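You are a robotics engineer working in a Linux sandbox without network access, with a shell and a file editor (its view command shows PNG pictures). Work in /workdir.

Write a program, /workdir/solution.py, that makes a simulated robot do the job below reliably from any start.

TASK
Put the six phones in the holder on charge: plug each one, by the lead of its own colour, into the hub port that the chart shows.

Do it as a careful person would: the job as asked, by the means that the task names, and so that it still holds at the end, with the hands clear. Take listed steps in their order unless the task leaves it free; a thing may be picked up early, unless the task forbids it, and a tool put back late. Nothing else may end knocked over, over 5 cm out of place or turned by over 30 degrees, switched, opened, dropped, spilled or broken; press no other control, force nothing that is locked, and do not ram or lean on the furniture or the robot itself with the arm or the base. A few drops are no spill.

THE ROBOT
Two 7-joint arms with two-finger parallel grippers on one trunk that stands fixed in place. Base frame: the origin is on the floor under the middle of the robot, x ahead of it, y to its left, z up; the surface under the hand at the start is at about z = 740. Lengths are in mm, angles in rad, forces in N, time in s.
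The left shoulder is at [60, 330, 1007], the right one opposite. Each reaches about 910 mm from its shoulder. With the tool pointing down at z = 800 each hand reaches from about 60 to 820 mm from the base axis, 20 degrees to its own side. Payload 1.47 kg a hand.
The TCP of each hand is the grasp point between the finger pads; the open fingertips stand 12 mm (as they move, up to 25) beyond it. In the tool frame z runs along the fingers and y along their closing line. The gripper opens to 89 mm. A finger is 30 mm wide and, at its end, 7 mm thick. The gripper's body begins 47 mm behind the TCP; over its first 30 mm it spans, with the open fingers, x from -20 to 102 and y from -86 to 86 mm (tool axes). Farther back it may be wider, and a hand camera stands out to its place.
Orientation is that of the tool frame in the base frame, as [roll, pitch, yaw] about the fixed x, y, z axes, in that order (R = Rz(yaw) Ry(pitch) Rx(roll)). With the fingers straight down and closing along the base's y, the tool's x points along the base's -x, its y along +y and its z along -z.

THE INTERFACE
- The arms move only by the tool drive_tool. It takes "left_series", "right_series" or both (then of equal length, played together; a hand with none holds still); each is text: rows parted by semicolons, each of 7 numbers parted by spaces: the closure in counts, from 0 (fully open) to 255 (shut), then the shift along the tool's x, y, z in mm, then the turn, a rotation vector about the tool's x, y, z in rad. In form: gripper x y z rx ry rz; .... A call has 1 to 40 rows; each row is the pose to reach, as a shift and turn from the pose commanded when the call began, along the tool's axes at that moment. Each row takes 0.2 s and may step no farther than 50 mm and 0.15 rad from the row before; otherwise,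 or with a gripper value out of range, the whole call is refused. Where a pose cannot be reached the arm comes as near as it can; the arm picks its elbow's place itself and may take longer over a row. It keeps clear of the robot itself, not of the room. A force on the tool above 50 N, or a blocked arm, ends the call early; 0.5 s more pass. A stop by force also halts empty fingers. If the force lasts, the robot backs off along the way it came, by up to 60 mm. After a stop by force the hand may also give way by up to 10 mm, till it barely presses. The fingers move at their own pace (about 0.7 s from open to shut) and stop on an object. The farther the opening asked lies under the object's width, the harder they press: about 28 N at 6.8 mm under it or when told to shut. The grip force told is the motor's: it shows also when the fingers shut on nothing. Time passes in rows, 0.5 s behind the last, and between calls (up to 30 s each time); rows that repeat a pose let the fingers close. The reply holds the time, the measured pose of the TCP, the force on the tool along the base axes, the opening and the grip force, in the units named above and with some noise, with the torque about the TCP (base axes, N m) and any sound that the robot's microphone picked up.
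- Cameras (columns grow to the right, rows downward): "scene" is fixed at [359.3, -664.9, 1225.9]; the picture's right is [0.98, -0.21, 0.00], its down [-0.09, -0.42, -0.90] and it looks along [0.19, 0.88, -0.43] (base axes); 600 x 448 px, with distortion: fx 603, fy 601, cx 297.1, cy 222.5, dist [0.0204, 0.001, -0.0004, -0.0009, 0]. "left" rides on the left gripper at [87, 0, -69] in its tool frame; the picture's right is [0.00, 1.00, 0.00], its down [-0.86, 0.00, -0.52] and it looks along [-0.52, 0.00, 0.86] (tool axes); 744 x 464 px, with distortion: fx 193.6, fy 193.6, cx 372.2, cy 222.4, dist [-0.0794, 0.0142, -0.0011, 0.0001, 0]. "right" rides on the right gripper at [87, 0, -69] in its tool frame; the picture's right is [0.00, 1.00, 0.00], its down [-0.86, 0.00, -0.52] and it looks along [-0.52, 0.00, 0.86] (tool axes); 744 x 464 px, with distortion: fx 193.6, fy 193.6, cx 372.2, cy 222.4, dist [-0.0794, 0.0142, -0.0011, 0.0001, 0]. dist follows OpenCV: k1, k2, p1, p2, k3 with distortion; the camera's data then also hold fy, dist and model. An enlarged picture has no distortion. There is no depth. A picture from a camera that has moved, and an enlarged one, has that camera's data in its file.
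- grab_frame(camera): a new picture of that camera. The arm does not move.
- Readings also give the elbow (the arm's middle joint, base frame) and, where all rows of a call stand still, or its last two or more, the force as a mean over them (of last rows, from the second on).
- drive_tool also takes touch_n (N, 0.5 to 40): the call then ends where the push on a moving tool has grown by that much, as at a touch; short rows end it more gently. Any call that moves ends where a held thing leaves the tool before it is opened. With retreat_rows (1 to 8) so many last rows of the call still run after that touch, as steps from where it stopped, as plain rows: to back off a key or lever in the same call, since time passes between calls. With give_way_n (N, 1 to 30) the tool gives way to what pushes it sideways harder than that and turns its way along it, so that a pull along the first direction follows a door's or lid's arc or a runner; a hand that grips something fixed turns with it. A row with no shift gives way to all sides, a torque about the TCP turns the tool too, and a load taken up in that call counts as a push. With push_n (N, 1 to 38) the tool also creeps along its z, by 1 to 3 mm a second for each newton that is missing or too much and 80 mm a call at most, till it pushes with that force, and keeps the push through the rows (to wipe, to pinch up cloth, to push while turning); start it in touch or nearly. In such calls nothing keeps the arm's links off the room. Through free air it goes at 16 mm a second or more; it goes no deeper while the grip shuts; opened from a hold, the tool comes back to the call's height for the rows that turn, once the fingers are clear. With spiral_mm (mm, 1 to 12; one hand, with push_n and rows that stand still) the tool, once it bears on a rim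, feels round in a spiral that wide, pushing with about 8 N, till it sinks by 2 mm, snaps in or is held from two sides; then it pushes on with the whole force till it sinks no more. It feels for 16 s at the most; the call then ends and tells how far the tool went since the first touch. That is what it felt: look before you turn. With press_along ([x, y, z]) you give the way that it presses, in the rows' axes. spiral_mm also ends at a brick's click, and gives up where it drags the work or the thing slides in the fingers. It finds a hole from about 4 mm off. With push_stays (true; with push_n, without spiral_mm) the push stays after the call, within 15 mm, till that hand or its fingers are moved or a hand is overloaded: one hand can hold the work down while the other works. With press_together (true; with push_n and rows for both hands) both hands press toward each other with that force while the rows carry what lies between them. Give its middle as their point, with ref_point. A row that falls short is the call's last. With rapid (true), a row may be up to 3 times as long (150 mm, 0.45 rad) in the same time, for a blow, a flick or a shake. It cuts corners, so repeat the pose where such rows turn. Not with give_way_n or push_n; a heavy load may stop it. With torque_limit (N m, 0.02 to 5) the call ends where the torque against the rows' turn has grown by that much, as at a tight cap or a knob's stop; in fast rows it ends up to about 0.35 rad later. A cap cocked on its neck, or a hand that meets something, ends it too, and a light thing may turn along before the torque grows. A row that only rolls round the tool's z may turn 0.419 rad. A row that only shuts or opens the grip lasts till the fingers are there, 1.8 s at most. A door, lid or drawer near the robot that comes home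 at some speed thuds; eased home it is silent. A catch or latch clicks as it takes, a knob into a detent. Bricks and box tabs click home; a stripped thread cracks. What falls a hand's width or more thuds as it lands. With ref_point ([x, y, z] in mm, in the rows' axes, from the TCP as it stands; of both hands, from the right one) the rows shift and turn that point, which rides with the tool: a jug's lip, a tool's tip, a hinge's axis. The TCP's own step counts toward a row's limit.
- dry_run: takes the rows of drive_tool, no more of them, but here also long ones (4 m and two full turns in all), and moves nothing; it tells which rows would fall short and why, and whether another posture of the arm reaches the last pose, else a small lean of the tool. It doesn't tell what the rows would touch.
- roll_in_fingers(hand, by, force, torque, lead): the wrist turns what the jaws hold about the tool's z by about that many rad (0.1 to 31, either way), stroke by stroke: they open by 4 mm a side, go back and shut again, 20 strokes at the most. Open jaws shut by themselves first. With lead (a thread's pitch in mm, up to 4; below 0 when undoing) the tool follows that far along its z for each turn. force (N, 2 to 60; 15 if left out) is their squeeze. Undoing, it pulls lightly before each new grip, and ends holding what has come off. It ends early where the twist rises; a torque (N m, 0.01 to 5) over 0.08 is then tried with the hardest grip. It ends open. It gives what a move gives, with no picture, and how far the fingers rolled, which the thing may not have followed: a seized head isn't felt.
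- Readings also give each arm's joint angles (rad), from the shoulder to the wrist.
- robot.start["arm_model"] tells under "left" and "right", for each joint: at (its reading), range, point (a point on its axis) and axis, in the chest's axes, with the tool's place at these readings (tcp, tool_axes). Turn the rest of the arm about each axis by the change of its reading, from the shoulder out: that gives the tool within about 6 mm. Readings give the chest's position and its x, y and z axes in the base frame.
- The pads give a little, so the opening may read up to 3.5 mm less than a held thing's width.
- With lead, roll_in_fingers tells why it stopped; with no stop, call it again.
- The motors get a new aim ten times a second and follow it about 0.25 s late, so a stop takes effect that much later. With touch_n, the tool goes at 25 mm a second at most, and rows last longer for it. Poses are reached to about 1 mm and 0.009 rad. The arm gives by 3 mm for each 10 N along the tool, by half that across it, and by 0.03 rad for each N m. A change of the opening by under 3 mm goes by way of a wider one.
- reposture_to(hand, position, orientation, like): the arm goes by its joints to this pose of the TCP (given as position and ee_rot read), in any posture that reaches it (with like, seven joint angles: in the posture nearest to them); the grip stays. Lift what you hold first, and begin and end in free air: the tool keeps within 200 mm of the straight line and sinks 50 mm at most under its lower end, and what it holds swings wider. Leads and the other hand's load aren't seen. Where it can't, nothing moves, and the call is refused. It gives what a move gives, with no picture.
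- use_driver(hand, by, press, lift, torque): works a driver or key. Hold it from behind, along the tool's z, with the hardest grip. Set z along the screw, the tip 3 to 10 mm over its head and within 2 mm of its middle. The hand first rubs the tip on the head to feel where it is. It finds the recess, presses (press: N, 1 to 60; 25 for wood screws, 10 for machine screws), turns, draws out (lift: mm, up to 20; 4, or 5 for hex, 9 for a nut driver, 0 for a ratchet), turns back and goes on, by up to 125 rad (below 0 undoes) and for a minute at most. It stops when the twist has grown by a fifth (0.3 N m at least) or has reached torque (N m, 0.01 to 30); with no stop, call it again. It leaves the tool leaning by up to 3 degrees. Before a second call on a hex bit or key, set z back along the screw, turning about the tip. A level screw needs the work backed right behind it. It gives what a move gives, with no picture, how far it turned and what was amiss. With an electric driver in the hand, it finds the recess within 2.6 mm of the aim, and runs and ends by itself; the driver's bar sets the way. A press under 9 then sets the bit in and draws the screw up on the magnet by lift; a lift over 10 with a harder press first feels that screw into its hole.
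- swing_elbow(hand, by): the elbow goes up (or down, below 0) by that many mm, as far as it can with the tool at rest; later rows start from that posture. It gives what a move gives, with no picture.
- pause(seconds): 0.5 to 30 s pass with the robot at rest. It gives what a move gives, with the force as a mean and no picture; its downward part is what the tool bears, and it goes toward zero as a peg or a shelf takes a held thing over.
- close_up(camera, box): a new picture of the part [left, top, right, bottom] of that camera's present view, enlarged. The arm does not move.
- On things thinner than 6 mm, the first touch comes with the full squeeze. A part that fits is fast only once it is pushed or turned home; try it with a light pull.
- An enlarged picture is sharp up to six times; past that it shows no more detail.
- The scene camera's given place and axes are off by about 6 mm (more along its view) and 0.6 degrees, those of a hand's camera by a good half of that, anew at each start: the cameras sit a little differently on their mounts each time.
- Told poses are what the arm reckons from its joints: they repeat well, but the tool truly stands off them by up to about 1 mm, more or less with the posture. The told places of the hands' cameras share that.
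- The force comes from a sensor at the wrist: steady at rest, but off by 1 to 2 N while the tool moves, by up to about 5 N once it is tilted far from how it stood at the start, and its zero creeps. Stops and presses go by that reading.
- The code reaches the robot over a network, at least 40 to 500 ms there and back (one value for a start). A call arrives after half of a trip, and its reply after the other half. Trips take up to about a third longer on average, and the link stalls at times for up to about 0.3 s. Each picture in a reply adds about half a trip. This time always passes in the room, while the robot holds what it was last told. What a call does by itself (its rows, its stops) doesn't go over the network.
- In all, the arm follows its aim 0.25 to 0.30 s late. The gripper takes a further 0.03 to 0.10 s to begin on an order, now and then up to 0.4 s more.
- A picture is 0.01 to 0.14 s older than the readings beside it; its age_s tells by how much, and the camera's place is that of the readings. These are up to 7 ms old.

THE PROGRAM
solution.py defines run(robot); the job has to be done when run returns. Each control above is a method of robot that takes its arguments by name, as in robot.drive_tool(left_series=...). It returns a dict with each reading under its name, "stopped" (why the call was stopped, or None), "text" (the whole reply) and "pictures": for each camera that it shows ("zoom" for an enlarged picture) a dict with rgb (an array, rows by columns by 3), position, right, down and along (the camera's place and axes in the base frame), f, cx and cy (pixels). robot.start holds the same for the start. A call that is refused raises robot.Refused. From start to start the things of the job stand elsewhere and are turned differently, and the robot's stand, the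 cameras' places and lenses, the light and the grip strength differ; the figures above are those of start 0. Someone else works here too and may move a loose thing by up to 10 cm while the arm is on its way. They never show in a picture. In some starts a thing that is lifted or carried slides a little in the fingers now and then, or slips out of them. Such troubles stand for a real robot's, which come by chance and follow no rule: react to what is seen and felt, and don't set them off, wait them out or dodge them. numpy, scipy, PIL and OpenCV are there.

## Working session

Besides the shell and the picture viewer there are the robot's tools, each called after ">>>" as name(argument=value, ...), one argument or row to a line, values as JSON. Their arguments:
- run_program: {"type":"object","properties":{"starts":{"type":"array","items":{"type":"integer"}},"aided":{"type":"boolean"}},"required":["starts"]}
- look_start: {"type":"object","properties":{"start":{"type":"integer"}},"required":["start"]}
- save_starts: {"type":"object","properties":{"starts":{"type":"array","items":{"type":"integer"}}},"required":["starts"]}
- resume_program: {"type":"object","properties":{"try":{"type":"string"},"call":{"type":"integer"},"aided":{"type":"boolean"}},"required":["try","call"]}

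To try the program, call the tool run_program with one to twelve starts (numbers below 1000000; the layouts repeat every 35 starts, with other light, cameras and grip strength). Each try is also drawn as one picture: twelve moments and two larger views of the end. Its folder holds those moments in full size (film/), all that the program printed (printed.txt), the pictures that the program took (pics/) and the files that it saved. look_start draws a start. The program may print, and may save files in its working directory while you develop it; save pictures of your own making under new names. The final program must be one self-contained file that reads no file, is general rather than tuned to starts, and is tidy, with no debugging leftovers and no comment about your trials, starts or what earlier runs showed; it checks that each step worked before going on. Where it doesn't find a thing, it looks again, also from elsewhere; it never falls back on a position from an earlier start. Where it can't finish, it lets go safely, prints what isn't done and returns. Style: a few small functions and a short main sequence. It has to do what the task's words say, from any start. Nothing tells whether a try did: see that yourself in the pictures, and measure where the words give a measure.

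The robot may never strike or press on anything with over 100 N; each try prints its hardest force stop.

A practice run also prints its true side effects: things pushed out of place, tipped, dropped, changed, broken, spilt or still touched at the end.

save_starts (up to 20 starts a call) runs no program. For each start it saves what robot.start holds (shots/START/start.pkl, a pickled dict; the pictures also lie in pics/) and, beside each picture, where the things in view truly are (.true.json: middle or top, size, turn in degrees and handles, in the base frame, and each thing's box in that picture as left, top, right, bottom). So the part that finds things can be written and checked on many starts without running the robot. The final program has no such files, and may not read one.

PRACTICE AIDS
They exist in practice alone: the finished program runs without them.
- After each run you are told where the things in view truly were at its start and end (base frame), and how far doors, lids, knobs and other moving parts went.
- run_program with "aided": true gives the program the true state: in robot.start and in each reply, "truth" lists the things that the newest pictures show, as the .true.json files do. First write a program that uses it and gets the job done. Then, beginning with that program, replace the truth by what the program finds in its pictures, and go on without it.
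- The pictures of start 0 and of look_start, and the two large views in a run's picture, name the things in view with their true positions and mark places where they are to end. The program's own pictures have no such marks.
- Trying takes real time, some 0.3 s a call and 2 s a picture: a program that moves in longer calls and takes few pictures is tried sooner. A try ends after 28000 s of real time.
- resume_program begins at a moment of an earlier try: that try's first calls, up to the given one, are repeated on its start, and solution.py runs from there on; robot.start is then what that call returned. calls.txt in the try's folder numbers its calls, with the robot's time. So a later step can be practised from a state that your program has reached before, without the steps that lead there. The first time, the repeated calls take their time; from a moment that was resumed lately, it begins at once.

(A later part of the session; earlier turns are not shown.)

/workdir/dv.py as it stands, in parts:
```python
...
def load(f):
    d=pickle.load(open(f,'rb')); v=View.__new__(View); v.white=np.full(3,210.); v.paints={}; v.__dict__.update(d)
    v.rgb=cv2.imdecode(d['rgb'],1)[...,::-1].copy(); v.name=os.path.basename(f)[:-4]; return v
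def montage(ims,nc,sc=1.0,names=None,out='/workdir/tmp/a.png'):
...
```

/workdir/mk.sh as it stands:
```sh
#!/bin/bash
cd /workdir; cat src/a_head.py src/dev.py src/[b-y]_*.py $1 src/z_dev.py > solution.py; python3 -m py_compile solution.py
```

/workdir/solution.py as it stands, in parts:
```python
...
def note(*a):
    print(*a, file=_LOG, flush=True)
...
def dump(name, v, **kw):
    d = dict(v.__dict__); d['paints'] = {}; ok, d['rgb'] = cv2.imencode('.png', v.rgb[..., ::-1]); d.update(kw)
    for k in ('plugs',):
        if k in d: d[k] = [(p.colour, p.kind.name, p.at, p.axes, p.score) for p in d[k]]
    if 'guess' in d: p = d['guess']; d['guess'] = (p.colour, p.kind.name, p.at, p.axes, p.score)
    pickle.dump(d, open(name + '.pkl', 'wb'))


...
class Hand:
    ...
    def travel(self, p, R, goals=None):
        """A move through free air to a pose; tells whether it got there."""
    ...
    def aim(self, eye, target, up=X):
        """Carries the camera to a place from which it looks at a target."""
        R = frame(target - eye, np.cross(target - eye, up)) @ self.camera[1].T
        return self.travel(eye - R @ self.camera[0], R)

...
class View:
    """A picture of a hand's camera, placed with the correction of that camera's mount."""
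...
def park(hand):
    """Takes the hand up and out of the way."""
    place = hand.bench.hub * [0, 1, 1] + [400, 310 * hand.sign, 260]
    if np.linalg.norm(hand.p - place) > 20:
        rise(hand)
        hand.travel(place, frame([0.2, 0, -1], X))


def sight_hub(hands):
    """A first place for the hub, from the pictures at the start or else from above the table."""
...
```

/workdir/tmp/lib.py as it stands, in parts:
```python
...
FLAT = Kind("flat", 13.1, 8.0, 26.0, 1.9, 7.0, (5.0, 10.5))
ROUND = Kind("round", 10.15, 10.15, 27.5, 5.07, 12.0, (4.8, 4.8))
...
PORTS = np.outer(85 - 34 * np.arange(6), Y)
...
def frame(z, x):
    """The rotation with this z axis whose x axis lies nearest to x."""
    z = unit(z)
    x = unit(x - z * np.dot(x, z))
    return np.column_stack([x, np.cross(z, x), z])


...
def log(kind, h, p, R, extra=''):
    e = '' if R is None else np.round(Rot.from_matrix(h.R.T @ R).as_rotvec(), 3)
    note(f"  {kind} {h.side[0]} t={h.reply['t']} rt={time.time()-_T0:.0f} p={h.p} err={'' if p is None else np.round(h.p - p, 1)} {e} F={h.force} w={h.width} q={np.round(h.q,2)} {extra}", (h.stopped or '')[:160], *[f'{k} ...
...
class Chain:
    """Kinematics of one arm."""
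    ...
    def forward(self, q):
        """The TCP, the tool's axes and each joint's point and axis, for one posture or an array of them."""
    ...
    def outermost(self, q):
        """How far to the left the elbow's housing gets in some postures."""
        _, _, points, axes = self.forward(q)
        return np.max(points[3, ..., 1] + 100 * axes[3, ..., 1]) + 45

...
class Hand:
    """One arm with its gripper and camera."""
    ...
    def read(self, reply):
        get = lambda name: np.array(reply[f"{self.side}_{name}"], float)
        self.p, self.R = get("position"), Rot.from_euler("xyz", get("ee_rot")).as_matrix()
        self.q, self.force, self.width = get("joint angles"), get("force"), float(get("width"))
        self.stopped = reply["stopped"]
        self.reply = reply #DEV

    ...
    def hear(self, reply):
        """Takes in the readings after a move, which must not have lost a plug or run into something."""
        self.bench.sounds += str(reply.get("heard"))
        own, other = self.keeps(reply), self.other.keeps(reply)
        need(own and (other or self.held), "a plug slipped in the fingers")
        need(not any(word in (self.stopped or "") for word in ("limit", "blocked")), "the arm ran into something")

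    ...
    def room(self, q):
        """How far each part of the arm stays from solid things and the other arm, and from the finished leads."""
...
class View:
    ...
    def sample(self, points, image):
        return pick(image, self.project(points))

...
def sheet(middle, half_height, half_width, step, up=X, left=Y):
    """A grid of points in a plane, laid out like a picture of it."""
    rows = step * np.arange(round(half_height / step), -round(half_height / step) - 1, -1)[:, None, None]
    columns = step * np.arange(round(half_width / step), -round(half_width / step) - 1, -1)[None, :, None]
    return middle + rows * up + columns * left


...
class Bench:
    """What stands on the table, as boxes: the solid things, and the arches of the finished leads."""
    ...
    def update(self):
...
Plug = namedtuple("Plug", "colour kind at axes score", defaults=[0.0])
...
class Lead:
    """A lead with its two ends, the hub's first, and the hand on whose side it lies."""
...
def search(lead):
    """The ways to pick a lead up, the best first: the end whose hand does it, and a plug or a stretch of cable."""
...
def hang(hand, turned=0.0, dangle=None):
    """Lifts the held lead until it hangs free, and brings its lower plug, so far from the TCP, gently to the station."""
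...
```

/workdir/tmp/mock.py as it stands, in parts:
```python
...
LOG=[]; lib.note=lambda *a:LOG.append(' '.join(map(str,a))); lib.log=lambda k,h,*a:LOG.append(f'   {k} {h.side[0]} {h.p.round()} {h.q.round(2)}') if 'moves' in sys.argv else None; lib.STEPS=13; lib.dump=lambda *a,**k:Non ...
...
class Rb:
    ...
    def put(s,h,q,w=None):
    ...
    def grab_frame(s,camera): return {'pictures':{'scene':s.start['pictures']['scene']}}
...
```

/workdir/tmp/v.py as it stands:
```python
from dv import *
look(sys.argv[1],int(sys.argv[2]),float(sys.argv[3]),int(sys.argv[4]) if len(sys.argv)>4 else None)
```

View /workdir/tmp/a.png

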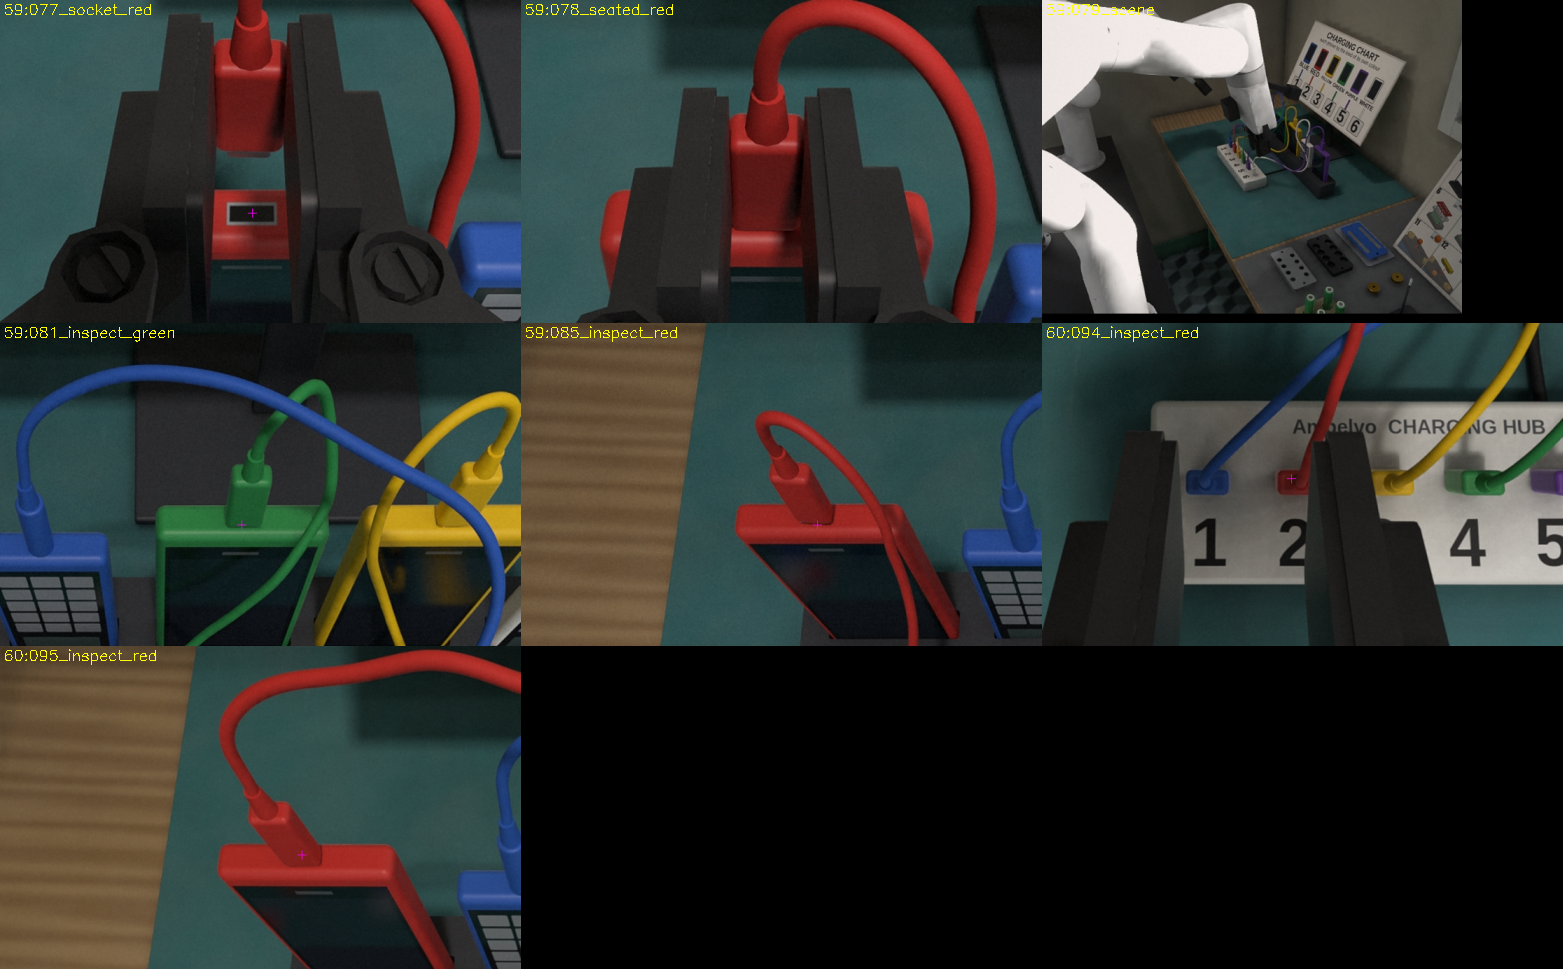

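```bash
cd /workdir; export PYTHONPATH=$PYTHONPATH:/workdir:/workdir/tmp; cat tmp/mock.py | head -120; grep -n "ports\|^phone" runs/023_start58/log.txt | cut -c1-200
```

```text
"""kinematic dry run of the whole job with perfect sight: python3 tmp/mock.py [starts] [swap]"""
from dv import *
import json, time, re
LOG=[]; lib.note=lambda *a:LOG.append(' '.join(map(str,a))); lib.log=lambda k,h,*a:LOG.append(f'   {k} {h.side[0]} {h.p.round()} {h.q.round(2)}') if 'moves' in sys.argv else None; lib.STEPS=13; lib.dump=lambda *a,**k:None; lib.truth_of=lambda *a:''; lib._CALLS=[0]
ONLY=[a for a in sys.argv if a in PAINTS]
HUBS={14:(393,80),26:(493,130),27:(543,80),0:(543,130),30:(543,130),**{k:(493,80) for k in (2,9,12,13,15,17,24,25,29)}}
LAY,CO=lay_out,close_on; MODE=next((a for a in sys.argv if a in ('lay','far','mirror','unplug','slip')),'')
class Rb:
    class Refused(Exception): pass
    def __init__(s,st): s.start=pickle.load(open(f'/workdir/shots/{st}/start.pkl','rb')); s.r=dict(s.start); s.calls=0; s.gap=1e9; s.taut=0; s.worst=''; s.out=-1e9; s.where=''
    def put(s,h,q,w=None):
        for qq in np.linspace(h.q,q,8):
            a,ra=h.chain.balls(qq,20); b,rb=h.other.chain.balls(h.other.q,20); g=(np.linalg.norm(a[:,None]-b,axis=-1)-ra[:,None]-rb).min()
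            if g<s.gap: s.gap=g; G=np.linalg.norm(a[:,None]-b,axis=-1)-ra[:,None]-rb; i,j=np.unravel_index(G.argmin(),G.shape); s.worst=[l.split()[2] for l in LOG if l.startswith('==')][-1:]+[h.side[0],int(i),int(j),s.lead and s.lead.port.done,a[i].round().tolist(),b[j].round().tolist()]
            p,R=h.chain.forward(qq)[:2]
            o=h.chain.outermost(qq)-h.bench.wall
            if o>s.out: s.out=o; s.where=[l.split()[2] for l in LOG if l.startswith('==')][-1:]
            if s.lead:
                rears=[]
                for e in s.lead.ends:
                    if e.done: rears.append(e.at+50*Z)
                    elif e.hand.held:
                        pp,RR=(p,R) if e.hand is h else (e.hand.p,e.hand.R); rears.append(pp+RR@(e.hand.held.at-50*e.hand.held.axes[:,0]))
                if len(rears)==2 and not s.fresh:
                    s.taut=max(s.taut,np.linalg.norm(rears[0]-rears[1]))
                    if np.linalg.norm(rears[0]-rears[1])>340: LOG.append(f'TAUT {h.side} {[e.done for e in s.lead.ends]}')
        if np.abs(q-h.q).max()>0.02: s.fresh=False
        s.r[h.side+'_position']=p; s.r[h.side+'_ee_rot']=Rot.from_matrix(R).as_euler('xyz'); s.r[h.side+'_joint angles']=q
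        if w is not None: s.r[h.side+'_width']=w
        s.calls+=1; s.r['stopped']=None; s.r['heard']=''; return s.r
    def reposture_to(s,hand,position,like,orientation): return s.put(s.h[hand],np.array(like))
    def pause(s,seconds): return s.r
    def grab_frame(s,camera): return {'pictures':{'scene':s.start['pictures']['scene']}}
    def drive_tool(s,**k):
        side='left' if 'left_series' in k else 'right'; h=s.h[side]; v=np.array(k[side+'_series'].split(';')[-1].split(),float)
        p,R=h.p+h.R@v[1:4],h.R@turn(v[4:]); q=h.q
        path,miss=h.chain.follow(q,p,R); q=path[-1]
        if miss>3 or not ((path>h.chain.range[:,0]+0.03)&(path<h.chain.range[:,1]-0.03)).all(): LOG.append(f'SHORT {side} {miss:.0f} '+[l.split()[2] for l in LOG if l.startswith('==')][-1]+str(q.round(1)))
        w=88.7*(1-v[0]/255)
        if v[0]==255:
            w=(h.held.kind if h.held else s.kind).width
            if h.width>w+2: s.fresh=True
        r=s.put(h,q,w)
        if 'push_n' in k: r['heard']='snap'
        return r
def job(st,swap=False):
    LOG.clear(); rb=Rb(st); b=Bench(); b.hub=np.array([*HUBS.get(st,(543,30)),775.]); L,Rr=[Hand(rb,s,b) for s in ('left','right')]; L.other,Rr.other=Rr,L; rb.h={'left':L,'right':Rr}; rb.lead=None
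    for h in (L,Rr): h.hear(rb.put(h,h.q)); h.look=lambda *a:None
    b.leads=[Lead(L if y>0 else Rr,c,b.hub+PORTS[n-1],b.hub+[161,y,z],k) for c,k,y,z,n in (('yellow',FLAT,-37,100,3),('green',FLAT,37,100,4),('white',ROUND,-111,84,6),('blue',ROUND,111,84,1),('purple',FLAT,-185,100,5),('red',FLAT,185,100,2))]
    b.update(); T={t['name']:t for f in glob.glob(f'/workdir/shots/{st}/pics/*.true.json') for t in (lambda t:t if isinstance(t,list) else t['things'])(json.load(open(f)))}
    laid={}; rng=np.random.default_rng(st+sum(int(a[4:]) for a in sys.argv if a.startswith('seed'))); rel={}
    def HP(v,c,kind,spot,way):
        h=next(e for l in b.leads if l.colour==c for e in l.ends if e.kind is not kind).hand; F=frame(Z,h.R[:,2])
        if c not in rel: rel[c]=(np.array([-35,0,-432])+rng.uniform(-1,1,3)*[22,35,18], turn(Z*rng.uniform(-1.57,1.57))@frame(-X,-Z)@turn([0,rng.uniform(-.35,.35),rng.uniform(-.6,.6)]))
        return Plug(c,kind,h.p+F@rel[c][0],F@rel[c][1],0.8)
    def search(lead):
        hand=lead.hand; out=[]
        if lead.port.done: return []
        if lead.colour in laid:
            sg=laid[lead.colour]; mid=b.hub*[1,.5,1]+[-100,0,-31]
            out=[Plug(lead.colour,lead.phone.kind,mid+[0,270*sg,0],turn(Z*(sg*np.pi/2+rng.uniform(-.3,.3))),0.8),Plug(lead.colour,WIDE,mid+[0,-85*sg,0],turn(Z*(-sg*np.pi/2)),0.8)]
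            spot=b.hub+[-70,220*hand.sign,-30]; park(hand.other); hand.aim(spot+300*Z,spot-40*X); out=out[MODE=='mirror':]
            return sorted(itertools.product(lead.loose,out),key=lambda w:detour(lead,*w))
        for nm,kind,dy in (('small',lead.phone.kind,-30),('wide',WIDE,0)):
            t=T.get(f'{lead.colour} {nm} plug') or dict(centre=T['purple charging lead']['centre']+np.array([120,dy,2]),yaw=-90)
            a=turn(Z*np.radians(t['yaw']+90)); out.append(Plug(lead.colour,kind,np.array(t['centre'])+13*a[:,0],a,0.8))
        spot=b.hub+[40,160*hand.sign,-30]; park(hand.other); hand.aim(spot+300*Z,spot-40*X)
        ways=sorted(itertools.product(lead.loose,out[MODE in ('lay','mirror','far'):]),key=lambda w:detour(lead,*w))
        return [w for w in ways if MODE not in ('lay','mirror') or w[0].hand is hand]
    lib.search=search; lib.close_look=lambda lead,hand,p:p; lib.find_socket=lambda v,at,*a:(at,1); lib.feel_held=lambda *a:None; lib.still_view=lambda *a:None
    once=set()
    def sight_held(h):
        if MODE=='unplug' and h.held.kind is not WIDE and h.held.colour not in once: once.add(h.held.colour); h.firm=False
        if MODE=='slip' and h.held.kind is WIDE and h.held.colour not in once: once.add(h.held.colour); h.firm=False
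        need(h.firm,'turned')
    lib.sight_held=sight_held
    for h in (L,Rr): h.look=lambda *a:None
    lib.hanging_plug=HP; lib.fit_plug=lambda v,p,*a:p
    def lay(h): laid[h.held.colour]=h.sign; LAY(h)
    lib.lay_out=lay
    def co(h,p): rb.kind=p.kind; CO(h,p)
    lib.close_on=co
    for h in (L,Rr): park(h)
    if 'quick' in sys.argv:
        for l in b.leads: laid[l.colour]=l.hand.sign; l.moved=True
    out=[]
    for lead in b.leads:
        if ONLY and lead.colour not in ONLY:
            for e in lead.ends: e.done=True
            b.update(); continue
        rb.lead=lead; rb.gap=1e9; rb.taut=0; rb.out=-1e9; n=len(LOG); connect(lead)
        fl=[l[:70] for l in LOG[n:] if re.match('SETB|TAUT|SHORT|STRAI|present.*None|lay [1-9]|NOTRAVEL.* [1-9]$|DROP|grip .*way=-1'+'|grip .* wide'*(MODE==''),l) and not (MODE in('unplug','slip') and re.search('turned|out of sight',l))]
        if fl or not lead.done or rb.gap<58 or rb.taut>340 or rb.out>-5: out.append(f"{lead.colour}{'' if lead.done else ' FAILED'} gap {rb.gap:.0f} {rb.worst if rb.gap<58 else ''} taut {rb.taut:.0f} out {rb.out:.0f}{rb.where if rb.out>-5 else ''} {sorted(set(fl))}")
    for h in (L,Rr):
        lib.sits=lambda *a:True
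        if attempt(inspect,h): out.append('inspect failed')
    if 'log' in sys.argv: print('\n'.join(l[:500] for l in LOG))
    print(f'{st} {b.hub[:2]} calls {rb.calls}',*out,sep='\n    ' if out else ' ',flush=True)
if __name__=='__main__':
    import warnings; warnings.simplefilter('ignore')
    for st in [int(a) for a in sys.argv[1:] if a.isdigit()]: job(st,'swap' in sys.argv)
9:ports 18 [  1.19   0.56   4.58  -0.     0.01   0.   543.54  29.67 774.59   0.  ] rms 0.07439340373530066
13:phone red [160.5 184.8 100.2] flat 0.01 0.99 0.98
14:phone blue [160.7 110.9  83.8] round 0.02 0.95 0.95
15:phone green [161.   36.9  99.8] flat 0.01 0.98 0.98
27:ports 18 [  2.62  -0.22  -1.61  -0.     0.01   0.   543.92  29.24 774.55   0.  ] rms 0.06882302006356128
30:phone yellow [161.1 -36.9 100.7] flat 0.0 0.99 0.99
31:phone purple [ 161.5 -184.9   99.6] flat 0.0 0.99 0.99
32:phone white [ 161.3 -110.7   84.2] round 0.1 0.99 0.99
```

```bash
cd /workdir; export PYTHONPATH=$PYTHONPATH:/workdir:/workdir/tmp; cat > tmp/r58.py <<'E'
from mock import *
import warnings; warnings.simplefilter('ignore')
rb=Rb(23); b=Bench(); b.hub=np.array([543.9,29.3,774.6]); L,Rr=[Hand(rb,s,b) for s in ('left','right')]; L.other,Rr.other=Rr,L; rb.h={'left':L,'right':Rr}; rb.lead=None
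b.leads=[Lead(L if y>0 else Rr,c,b.hub+PORTS[n-1],b.hub+[161,y,z],k) for c,k,y,z,n in (('yellow',FLAT,-37,100,3),('green',FLAT,37,100,4),('white',ROUND,-111,84,6),('blue',ROUND,111,84,1),('purple',FLAT,-185,100,5),('red',FLAT,185,100,2))]
for l in b.leads[:5]:
    for e in l.ends: e.done=True
b.update(); LOG.append('== a b c')
L.hear(rb.put(L,np.array([-1.57,-0.63,1.38,2.27,0.91,1.02,2.02]),13.1)); Rr.hear(rb.put(Rr,np.array([0.15,-0.63,0.01,2.46,-0.02,1.12,0.17])))
L.held=Plug('red',FLAT,np.array([-10,0,15.]),frame(-Z,-X)); L.firm=True
def rp(hand,position,like,orientation):
    q=np.array(like); h=rb.h[hand]
    for s in (0.25,0.5,0.75,1):
        qq=h.q+s*(q-h.q); p,R,pts,ax=h.chain.forward(qq)
        print(s,qq,p.round(),'elbow',pts[3].round(),'ax',ax[3],'wrist',pts[5].round(),'out',round(h.chain.outermost(qq)-b.wall),'room',h.room(qq)[0,-6:].round())
    print(); return rb.put(h,q)
rb.reposture_to=rp
hang(L)
E
python3 tmp/r58.py
```

```text
0.25 [-1.46 -0.6   1.3   2.29  0.82  0.97  1.63] [521. 334. 937.] elbow [  93.  171. 1256.] ax [-0.18  0.82  0.55] wrist [ 407.  299. 1167.] out -167 room [ 83. 157. 153. 185. 213. 157.]
0.5 [-1.35 -0.58  1.22  2.3   0.73  0.93  1.23] [519. 333. 952.] elbow [  77.  178. 1262.] ax [-0.16  0.84  0.51] wrist [ 397.  293. 1177.] out -157 room [ 88. 165. 155. 187. 216. 147.]
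0.75 [-1.24 -0.55  1.14  2.32  0.64  0.88  0.84] [518. 332. 966.] elbow [  61.  187. 1268.] ax [-0.15  0.87  0.48] wrist [ 387.  288. 1185.] out -146 room [ 91. 172. 155. 189. 219. 136.]
1 [-1.13 -0.53  1.06  2.34  0.55  0.83  0.45] [518. 330. 978.] elbow [  48.  197. 1273.] ax [-0.12  0.89  0.44] wrist [ 379.  284. 1191.] out -133 room [ 94. 177. 154. 183. 212. 123.]

0.25 [-0.91 -0.52  0.86  2.36  0.38  0.77 -0.34] [ 517.  334. 1014.] elbow [  20.  215. 1279.] ax [-0.11  0.92  0.37] wrist [ 358.  283. 1212.] out -112 room [ 93. 180. 149. 172. 194. 102.]
0.5 [-0.68 -0.51  0.66  2.38  0.2   0.71 -1.12] [ 517.  337. 1044.] elbow [  -2.  238. 1284.] ax [-0.08  0.95  0.3 ] wrist [ 341.  286. 1226.] out -86 room [ 89. 177. 139. 155. 171.  76.]
0.75 [-0.45 -0.5   0.46  2.4   0.02  0.65 -1.91] [ 519.  337. 1066.] elbow [ -18.  266. 1287.] ax [-0.05  0.98  0.21] wrist [ 328.  294. 1235.] out -56 room [ 81. 170. 125. 134. 143.  46.]
1 [-0.23 -0.49  0.25  2.42 -0.16  0.59 -2.69] [ 523.  334. 1080.] elbow [ -27.  296. 1290.] ax [-0.    0.99  0.12] wrist [ 320.  303. 1236.] out -24 room [ 73. 159. 108. 111. 113.  14.]
Traceback (most recent call last):
  File "/workdir/tmp/r58.py", line 17, in <module>
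    hang(L)
    ~~~~^^^
  File "/workdir/tmp/lib.py", line 1098, in hang
    hand.move(p, R, step=np.linalg.norm(p - hand.p) / 12.5 + 0.1)
    ~~~~~~~~~^^^^^^^^^^^^^^^^^^^^^^^^^^^^^^^^^^^^^^^^^^^^^^^^^^^^
  File "/workdir/tmp/lib.py", line 264, in move
    self.hear(self.robot.drive_tool(**{f"{self.side}_series": "; ".join(rows)}, **options))
    ~~~~~~~~~^^^^^^^^^^^^^^^^^^^^^^^^^^^^^^^^^^^^^^^^^^^^^^^^^^^^^^^^^^^^^^^^^^^^^^^^^^^^^^
  File "/workdir/tmp/lib.py", line 249, in hear
    need(own and (other or self.held), "a plug slipped in the fingers")
    ~~~~^^^^^^^^^^^^^^^^^^^^^^^^^^^^^^^^^^^^^^^^^^^^^^^^^^^^^^^^^^^^^^^
  File "/workdir/tmp/lib.py", line 32, in need
    raise Setback(otherwise)
lib.Setback: a plug slipped in the fingers
```

```bash
cd /workdir; export PYTHONPATH=$PYTHONPATH:/workdir:/workdir/tmp; ls runs/023_start58/pics | head; ls runs/023_start58/pics | wc -l; ls runs/023_start58/film;  ls runs/023_start58/pics | grep -v json | tail -60 | tr '\n' ' '; cat > tmp/el.py <<'E'
from dv import *
import re
st=pickle.load(open('/workdir/shots/0/start.pkl','rb')); ch=Chain(st,'left')
rows=[]
for f in sorted(glob.glob('runs/02[0-3]_*/log.txt')):
    t=open(f).read(); m=re.search(r'ports \d+ \[(.*?)\]',t); hub=np.array(m[1].split(),float)[6:9]
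    for m in re.finditer(r'(move|repo) l t=(\S+) .*? q=\[(.*?)\](.*)',t):
        q=np.array(m[3].split(),float); _,_,pts,ax=ch.forward(q); e=pts[3]+100*ax[3]
        rows.append((f.split('/')[1],m[2],*e,e[1]-hub[1],hub[0],'leant' in m[4]))
for r in sorted(rows,key=lambda r:-r[5])[:45]: print(r[0],r[1],np.round(r[2:7]),r[7])
print()
for r in sorted(rows,key=lambda r:r[2])[:12]: print(r[0],r[1],np.round(r[2:7]),r[7])
E
python3 tmp/el.py
```

```text
000_left.json
000_left.png
000_right.json
000_right.png
000_scene.json
000_scene.png
006_zoom.json
006_zoom.png
009_zoom.json
009_zoom.png
226
00_0s.png
01_34s.png
02_73s.png
03_109s.png
04_152s.png
05_204s.png
06_255s.png
07_348s.png
08_465s.png
09_566s.png
10_648s.png
11_738s.png
283_zoom.png 290_zoom.png 295_scene.png 301_zoom.png 306_zoom.png 324_zoom.png 326_zoom.png 328_zoom.png 330_zoom.png 332_zoom.png 338_zoom.png 340_zoom.png 347_zoom.png 359_zoom.png 361_zoom.png 367_zoom.png 372_scene.png 378_zoom.png 382_zoom.png 398_zoom.png 400_zoom.png 402_zoom.png 404_zoom.png 412_zoom.png 414_zoom.png 420_zoom.png 434_zoom.png 436_zoom.png 442_zoom.png 447_scene.png 453_zoom.png 457_zoom.png 466_scene.png 473_zoom.png 475_zoom.png 477_zoom.png 487_zoom.png 489_zoom.png 491_zoom.png 493_zoom.png 495_zoom.png 502_zoom.png 504_zoom.png 511_zoom.png 524_zoom.png 526_zoom.png 532_zoom.png 537_scene.png 540_zoom.png 541_zoom.png 542_zoom.png 543_zoom.png 544_zoom.png 545_zoom.png 551_zoom.png 552_zoom.png 553_zoom.png 554_zoom.png 555_zoom.png 556_zoom.png 021_start45 624.7 [ 150.  471. 1273.  441.  544.] True
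021_start45 592.8 [ 146.  470. 1274.  441.  544.] True
021_start45 594.0 [ 150.  470. 1273.  440.  544.] True
021_start45 623.0 [ 146.  470. 1274.  440.  544.] True
021_start45 626.2 [ 151.  470. 1273.  440.  544.] True
021_start45 595.5 [ 151.  469. 1273.  439.  544.] True
021_start45 610.7 [ 114.  458. 1289.  428.  544.] True
023_start59 6.3 [  87.  507. 1265.  426.  492.] False
021_start45 609.4 [ 111.  453. 1292.  423.  544.] True
021_start45 608.2 [ 107.  448. 1294.  418.  544.] True
021_start45 821.3 [ 166.  448. 1278.  418.  544.] False
021_start45 822.1 [ 165.  446. 1279.  416.  544.] False
021_start45 823.3 [ 165.  446. 1279.  416.  544.] False
020_start1 270.9 [ 166.  444. 1280.  415.  545.] False
021_start46 807.9 [ 111.  444. 1295.  414.  544.] True
020_start1 269.8 [ 167.  442. 1280.  413.  545.] False
020_start7 283.1 [ 166.  443. 1280.  413.  544.] False
020_start7 284.4 [ 166.  443. 1280.  413.  544.] False
020_start7 869.6 [ 166.  443. 1280.  413.  544.] False
020_start7 870.9 [ 166.  443. 1280.  413.  544.] False
021_start45 706.1 [ 164.  442. 1281.  412.  544.] False
020_start3 413.1 [ 167.  443. 1280.  412.  544.] False
020_start3 414.5 [ 167.  443. 1280.  412.  544.] False
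021_start45 799.6 [ 164.  441. 1281.  412.  544.] False
021_start45 800.9 [ 164.  441. 1281.  412.  544.] False
021_start45 819.1 [ 151.  441. 1286.  411.  544.] False
021_start45 704.8 [ 165.  441. 1281.  411.  544.] False
021_start46 526.3 [ 164.  441. 1282.  411.  544.] False
021_start46 527.5 [ 164.  441. 1282.  411.  544.] False
021_start46 823.7 [ 164.  441. 1282.  411.  544.] False
021_start46 824.9 [ 164.  441. 1282.  411.  544.] False
021_start41 665.6 [ 107.  440. 1297.  411.  544.] True
020_start7 485.1 [ 163.  441. 1282.  410.  544.] False
020_start7 486.5 [ 163.  441. 1282.  410.  544.] False
021_start41 681.7 [ 104.  439. 1298.  409.  544.] True
023_start63 5.8 [  74.  429. 1305.  398.  544.] False
022_start11 5.7 [  52.  429. 1305.  398.  543.] False
021_start45 817.6 [ 129.  426. 1298.  396.  544.] False
022_start10 6.0 [  61.  424. 1307.  393.  543.] False
022_start15 6.4 [  56.  471. 1287.  392.  494.] False
020_start1 288.0 [ 225.  421. 1259.  392.  545.] False
020_start1 285.9 [ 214.  420. 1265.  391.  545.] False
020_start1 288.9 [ 222.  420. 1260.  391.  545.] False
020_start1 290.6 [ 222.  420. 1260.  391.  545.] False
022_start18 5.9 [  74.  420. 1307.  390.  544.] False

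020_start14 601.6 [-213.  323. 1162.  243.  394.] False
021_start49 136.1 [-212.  326. 1165.  247.  394.] False
021_start49 169.1 [-212.  326. 1165.  247.  394.] False
021_start49 361.4 [-212.  326. 1165.  247.  394.] False
021_start49 840.4 [-212.  326. 1165.  247.  394.] False
021_start49 869.6 [-212.  326. 1165.  247.  394.] False
021_start49 990.2 [-212.  324. 1165.  244.  394.] False
021_start49 402.7 [-210.  327. 1167.  247.  394.] False
020_start14 141.6 [-206.  438. 1135.  358.  394.] False
020_start14 172.3 [-206.  438. 1135.  358.  394.] False
020_start14 450.7 [-206.  438. 1135.  358.  394.] False
020_start14 491.8 [-206.  438. 1135.  358.  394.] False
```

```bash
cd /workdir; export PYTHONPATH=$PYTHONPATH:/workdir:/workdir/tmp; python3 -c "
from dv import *
fs=['runs/023_start58/pics/000_left.png','runs/023_start58/pics/000_right.png','runs/023_start58/pics/447_scene.png','runs/023_start58/film/10_648s.png']
montage([cv2.imread(f)[...,::-1] for f in fs],2,1.0)"
```

```text
(no output)
```

View /workdir/tmp/a.png

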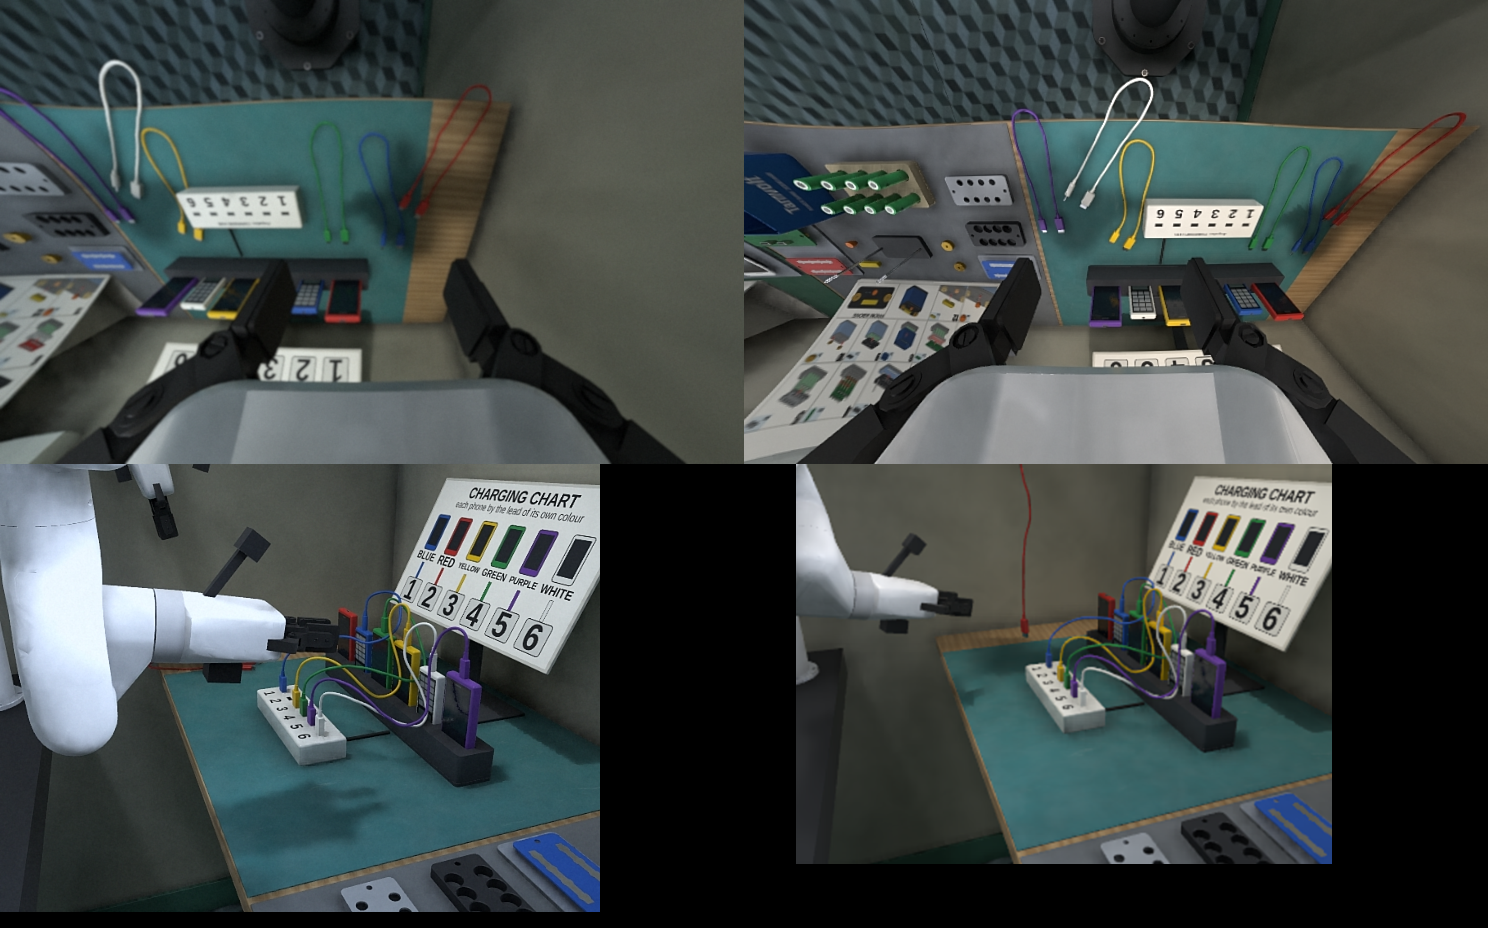

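```bash
cd /workdir; cp solution.py tmp/solution_v61_dev.py; cat > tmp/probe.py <<'E'
def run(robot):
    bench = Bench()
    left, right = hands = [Hand(robot, side, bench) for side in ("left", "right")]
    left.other, right.other = right, left
    bench.hub = sight_hub(hands); bench.update()
    note('hub', bench.hub)
    park(right)
    left.travel(np.array([480, 250, 900.]), frame(-Z, X))
    k = 0
    for eye, target in (([380, -150, 1300], [0, 460, 1400]), ([250, -150, 1450], [0, 460, 1400]), ([520, -100, 1400], [0, 460, 1350]), ([400, -50, 1500], [0, 460, 1400])):
        for up in (Z, -Z, X, -X):
            if right.aim(np.array(eye, float), np.array(target, float), up):
                dump(f'wall{k}', View(robot.grab_frame(camera='right')['pictures']['right'], right)); k += 1
                break
E
./mk.sh tmp/probe.py
```

```text
(no output)
```

>>> run_program(
  starts=[58,59,14],
)

```text
start 58: the program ran to its end; ended at 22 s after 16 calls; force stops 0; side effects: none; picture: runs/024_start58/film.png
truly, at the start (base frame, mm): red charging lead middle [434.0, 397.0, 741.0]; red wide plug middle [550.0, 364.0, 744.0], turned -115.0 degrees; red small plug middle [534.0, 331.0, 744.0], turned -115.0 degrees; blue charging lead middle [508.0, 289.0, 742.0]; blue wide plug middle [624.0, 328.0, 744.0], turned -94.0 degrees; blue small plug middle [625.0, 292.0, 745.0], turned -94.0 degrees; green charging lead middle [493.0, 194.0, 742.0]; green wide plug middle [611.0, 213.0, 744.0], turned -90.0 degrees; green small plug middle [611.0, 177.0, 744.0], turned -90.0 degrees; yellow charging lead middle [486.0, -100.0, 742.0]; yellow wide plug middle [608.0, -105.0, 744.0], turned -116.0 degrees; yellow small plug middle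 [591.0, -137.0, 744.0], turned -116.0 degrees; white charging lead middle [393.0, -140.0, 741.0]; white wide plug middle [504.0, -187.0, 744.0], turned -122.0 degrees; white small plug middle [487.0, -220.0, 745.0], turned -122.0 degrees; purple charging lead middle [441.0, -273.0, 742.0]
truly, at the end (base frame, mm): red charging lead middle [434.0, 397.0, 741.0]; red wide plug middle [550.0, 364.0, 744.0], turned -115.0 degrees; red small plug middle [534.0, 331.0, 744.0], turned -115.0 degrees; blue charging lead middle [508.0, 289.0, 742.0]; blue wide plug middle [624.0, 328.0, 744.0], turned -94.0 degrees; blue small plug middle [625.0, 292.0, 745.0], turned -94.0 degrees; green charging lead middle [493.0, 194.0, 742.0]; green wide plug middle [611.0, 213.0, 744.0], turned -90.0 degrees; green small plug middle [611.0, 177.0, 744.0], turned -90.0 degrees; yellow charging lead middle [486.0, -100.0, 742.0]; yellow wide plug middle [608.0, -105.0, 744.0], turned -116.0 degrees; yellow small plug middle [591.0, -137.0, 744.0], turned -116.0 degrees; white charging lead middle [393.0, -140.0, 741.0]; white wide plug middle [504.0, -187.0, 744.0], turned -122.0 degrees; white small plug middle [487.0, -220.0, 745.0], turned -122.0 degrees; purple charging lead middle [441.0, -273.0, 742.0]

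start 59: the program ran to its end; ended at 22 s after 16 calls; force stops 0; side effects: none; picture: runs/024_start59/film.png
truly, at the start (base frame, mm): red charging lead middle [525.0, 334.0, 745.0]; red wide plug middle [628.0, 391.0, 744.0], turned -68.0 degrees; red small plug middle [641.0, 358.0, 744.0], turned -68.0 degrees; blue charging lead middle [447.0, 340.0, 742.0]; blue wide plug middle [567.0, 339.0, 744.0], turned -99.0 degrees; blue small plug middle [565.0, 303.0, 745.0], turned -99.0 degrees; green charging lead middle [506.0, 224.0, 742.0]; green wide plug middle [582.0, 171.0, 744.0], turned -90.0 degrees; green small plug middle [582.0, 135.0, 744.0], turned -90.0 degrees; yellow charging lead middle [487.0, -53.0, 742.0]; yellow wide plug middle [602.0, -14.0, 744.0], turned -105.0 degrees; yellow small plug middle [592.0, -49.0, 744.0], turned -105.0 degrees; white charging lead middle [478.0, -181.0, 742.0]; white wide plug middle [588.0, -156.0, 744.0], turned -71.0 degrees; white small plug middle [603.0, -189.0, 745.0], turned -71.0 degrees; purple charging lead middle [331.0, -259.0, 740.0]
truly, at the end (base frame, mm): red charging lead middle [525.0, 334.0, 745.0]; red wide plug middle [628.0, 391.0, 744.0], turned -68.0 degrees; red small plug middle [641.0, 358.0, 744.0], turned -68.0 degrees; blue charging lead middle [447.0, 340.0, 742.0]; blue wide plug middle [567.0, 339.0, 744.0], turned -99.0 degrees; blue small plug middle [565.0, 303.0, 745.0], turned -99.0 degrees; green charging lead middle [506.0, 224.0, 742.0]; green wide plug middle [582.0, 171.0, 744.0], turned -90.0 degrees; green small plug middle [582.0, 135.0, 744.0], turned -90.0 degrees; yellow charging lead middle [487.0, -53.0, 742.0]; yellow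 wide plug middle [602.0, -14.0, 744.0], turned -105.0 degrees; yellow small plug middle [592.0, -49.0, 744.0], turned -105.0 degrees; white charging lead middle [478.0, -181.0, 742.0]; white wide plug middle [588.0, -156.0, 744.0], turned -71.0 degrees; white small plug middle [603.0, -189.0, 745.0], turned -71.0 degrees; purple charging lead middle [331.0, -259.0, 740.0]

start 14: the program ran to its end; ended at 23 s after 16 calls; force stops 0; side effects: none; picture: runs/024_start14/film.png
truly, at the start (base frame, mm): red charging lead middle [419.0, 342.0, 742.0]; red wide plug middle [527.0, 376.0, 744.0], turned -84.0 degrees; red small plug middle [545.0, 341.0, 744.0], turned -84.0 degrees; blue charging lead middle [309.0, 379.0, 743.0]; blue wide plug middle [429.0, 382.0, 744.0], turned -97.0 degrees; blue small plug middle [427.0, 342.0, 745.0], turned -100.0 degrees; green charging lead middle [404.0, 230.0, 743.0]; green wide plug middle [474.0, 182.0, 744.0], turned -78.0 degrees; green small plug middle [481.0, 147.0, 744.0], turned -78.0 degrees; yellow charging lead middle [415.0, -53.0, 743.0]; yellow wide plug middle [477.0, 49.0, 744.0], turned -71.0 degrees; yellow small plug middle [488.0, 15.0, 744.0], turned -71.0 degrees; white charging lead middle [287.0, -187.0, 742.0]; white wide plug middle [396.0, -136.0, 744.0], turned -73.0 degrees; white small plug middle [410.0, -169.0, 745.0], turned -73.0 degrees; purple charging lead middle [439.0, -191.0, 742.0]
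truly, at the end (base frame, mm): red charging lead middle [419.0, 342.0, 742.0]; red wide plug middle [527.0, 376.0, 744.0], turned -84.0 degrees; red small plug middle [545.0, 341.0, 744.0], turned -84.0 degrees; blue charging lead middle [309.0, 379.0, 743.0]; blue wide plug middle [429.0, 382.0, 744.0], turned -97.0 degrees; blue small plug middle [427.0, 342.0, 745.0], turned -100.0 degrees; green charging lead middle [404.0, 230.0, 743.0]; green wide plug middle [474.0, 182.0, 744.0], turned -78.0 degrees; green small plug middle [481.0, 147.0, 744.0], turned -78.0 degrees; yellow charging lead middle [415.0, -53.0, 743.0]; yellow wide plug middle [477.0, 49.0, 744.0], turned -71.0 degrees; yellow small plug middle [488.0, 15.0, 744.0], turned -71.0 degrees; white charging lead middle [287.0, -187.0, 742.0]; white wide plug middle [396.0, -136.0, 744.0], turned -73.0 degrees; white small plug middle [410.0, -169.0, 745.0], turned -73.0 degrees; purple charging lead middle [439.0, -191.0, 742.0]
```

```bash
cd /workdir; ./mk.sh; export PYTHONPATH=$PYTHONPATH:/workdir:/workdir/tmp; python3 tmp/v.py "024_start58/wall* 024_start59/wall[01] 024_start14/wall[01]" 3 0.75
```

```text
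(no output)
```

View /workdir/tmp/a.png

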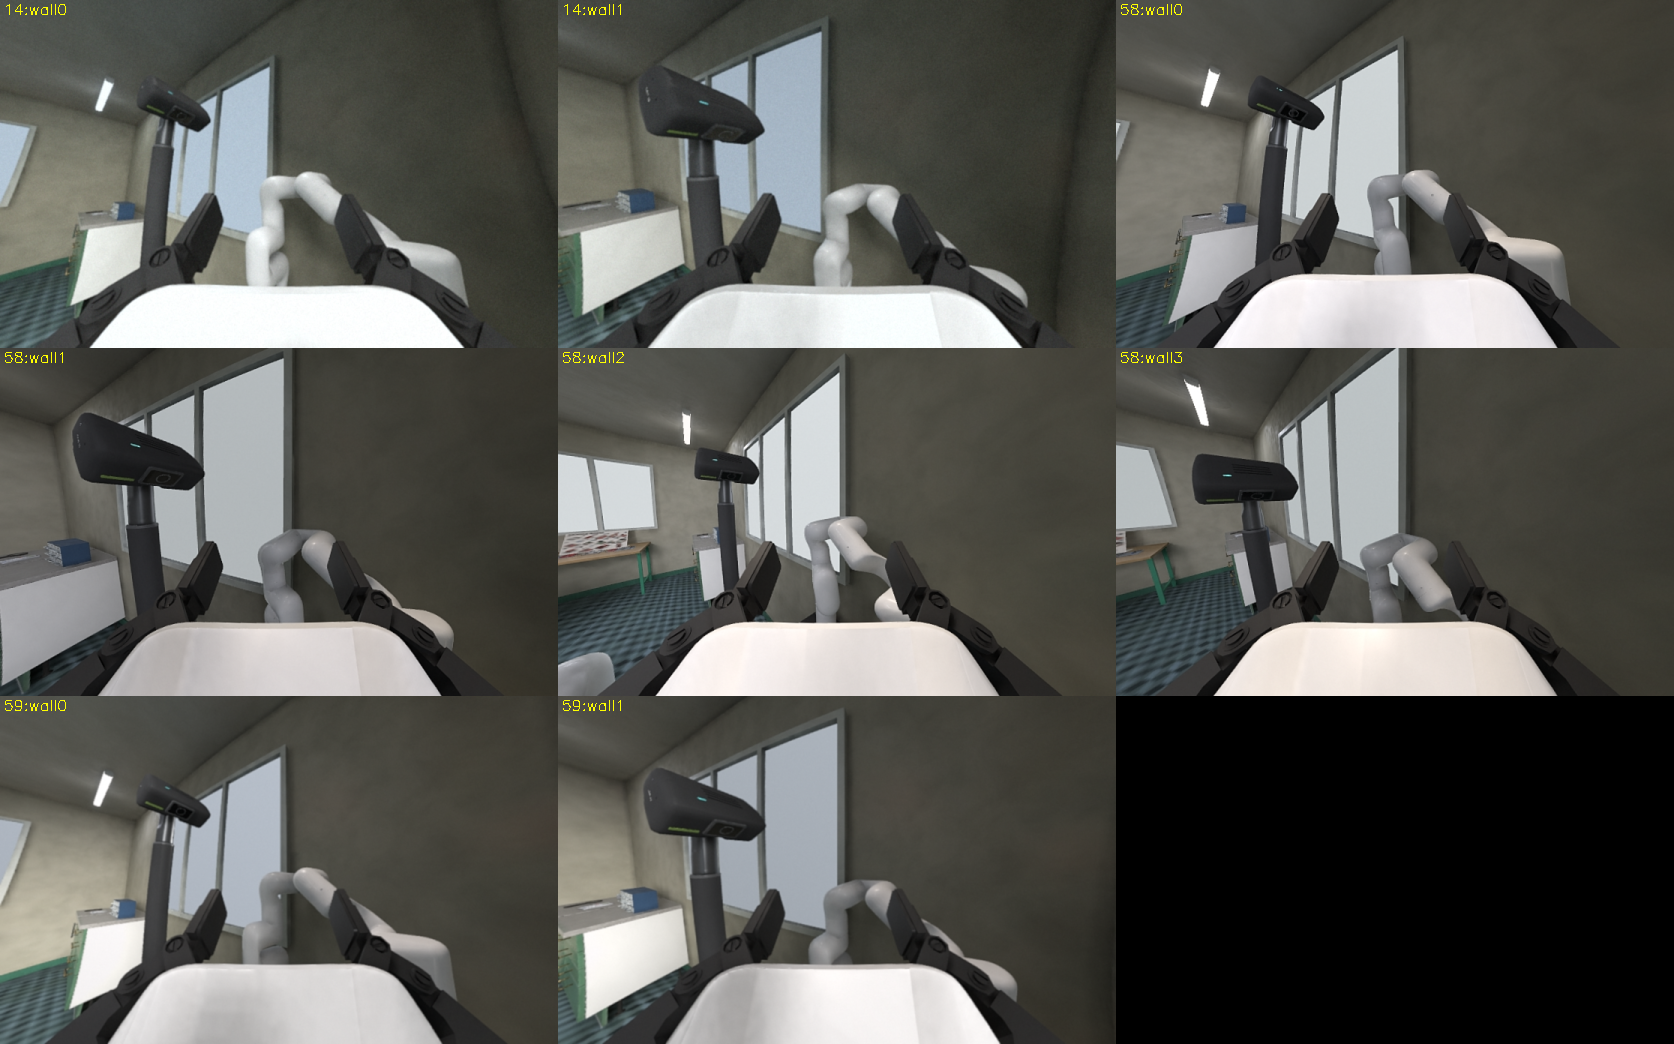

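```bash
cd /workdir; export PYTHONPATH=$PYTHONPATH:/workdir:/workdir/tmp; grep hub runs/024*/log.txt; cat > tmp/w.py <<'E'
from dv import *
ims=[];nm=[]
for st,hub in ((58,(543.9,29.5)),(59,(493.5,80)),(14,(393.5,80))):
  for k in range(4):
    f=f'runs/024_start{st}/wall{k}.pkl'
    if not os.path.exists(f): continue
    v=load(f)
    # strip on the plane y=hub_y+440: columns x-hub_x from -800 to -400, rows z 1900..1600
    g=sheet(np.array([hub[0]-600,hub[1]+440,1750.]),100,250,1.0,Z,-X)
    im=v.sample(g,v.rgb); im=np.clip(im.astype(float)*1.6,0,255).astype(np.uint8)
    prof=im.mean((0,2)); d=np.gradient(cv2.GaussianBlur(prof[None],(0,0),1.5)[0]); pk=[i for i in range(2,len(d)-2) if abs(d[i])>0.5 and abs(d[i])>=abs(d[i-2:i+3]).max()]
    print(st,k,(v.eye-[*hub,0]).round(),[(int(g[0,i,0]-hub[0]),round(d[i],1)) for i in pk])
    ims.append(im); nm.append(f'{st}:{k}')
montage(ims,4,0.8,nm)
E
python3 tmp/w.py | sed 's/np.float64//g'
```

```text
runs/024_start14/log.txt:hub [394.  78. 775.]
runs/024_start58/log.txt:hub [542.  20. 775.]
runs/024_start59/log.txt:hub [494.  86. 775.]
58 0 [-162. -180. 1301.] [(-528, (-18.0)), (-521, (1.5)), (-501, (0.6)), (-491, (-7.9)), (-473, (-1.2)), (-463, (1.3)), (-450, (1.3)), (-438, (0.6))]
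58 1 [-292. -180. 1452.] [(-526, (-19.5)), (-518, (1.1)), (-485, (-11.7)), (-475, (-0.8)), (-467, (1.1)), (-455, (1.5)), (-447, (0.8))]
58 2 [ -23. -129. 1400.] [(-533, (-16.0)), (-526, (1.5)), (-503, (0.7)), (-496, (-10.5)), (-461, (1.1)), (-449, (0.8)), (-440, (0.9))]
58 3 [-143.  -80. 1500.] [(-531, (-21.9)), (-523, (1.0)), (-492, (-9.1)), (-468, (-0.8)), (-459, (1.2)), (-450, (1.1)), (-442, (1.2))]
59 0 [-113. -231. 1301.] [(-522, (-10.2)), (-484, (-6.2)), (-453, (0.7)), (-439, (1.1))]
59 1 [-242. -231. 1451.] [(-520, (-13.0)), (-482, (-9.1)), (-444, (1.3))]
59 2 [  28. -180. 1400.] [(-523, (-8.6)), (-486, (-6.8)), (-455, (0.9)), (-426, (0.9))]
59 3 [ -92. -130. 1501.] [(-524, (-12.5)), (-486, (-7.3)), (-462, (-1.9)), (-449, (1.5)), (-439, (1.9))]
14 0 [ -13. -230. 1302.] [(-516, (-10.8)), (-479, (-5.3)), (-445, (0.8)), (-426, (1.2))]
14 1 [-144. -229. 1451.] [(-516, (-12.4)), (-476, (-6.2)), (-437, (0.8)), (-427, (0.8))]
14 2 [ 127. -180. 1401.] [(-515, (-7.8)), (-479, (-7.0)), (-449, (-0.6)), (-426, (1.2)), (-409, (1.2))]
14 3 [   6. -130. 1502.] [(-518, (-12.0)), (-479, (-6.2)), (-441, (0.9)), (-423, (1.6))]
```

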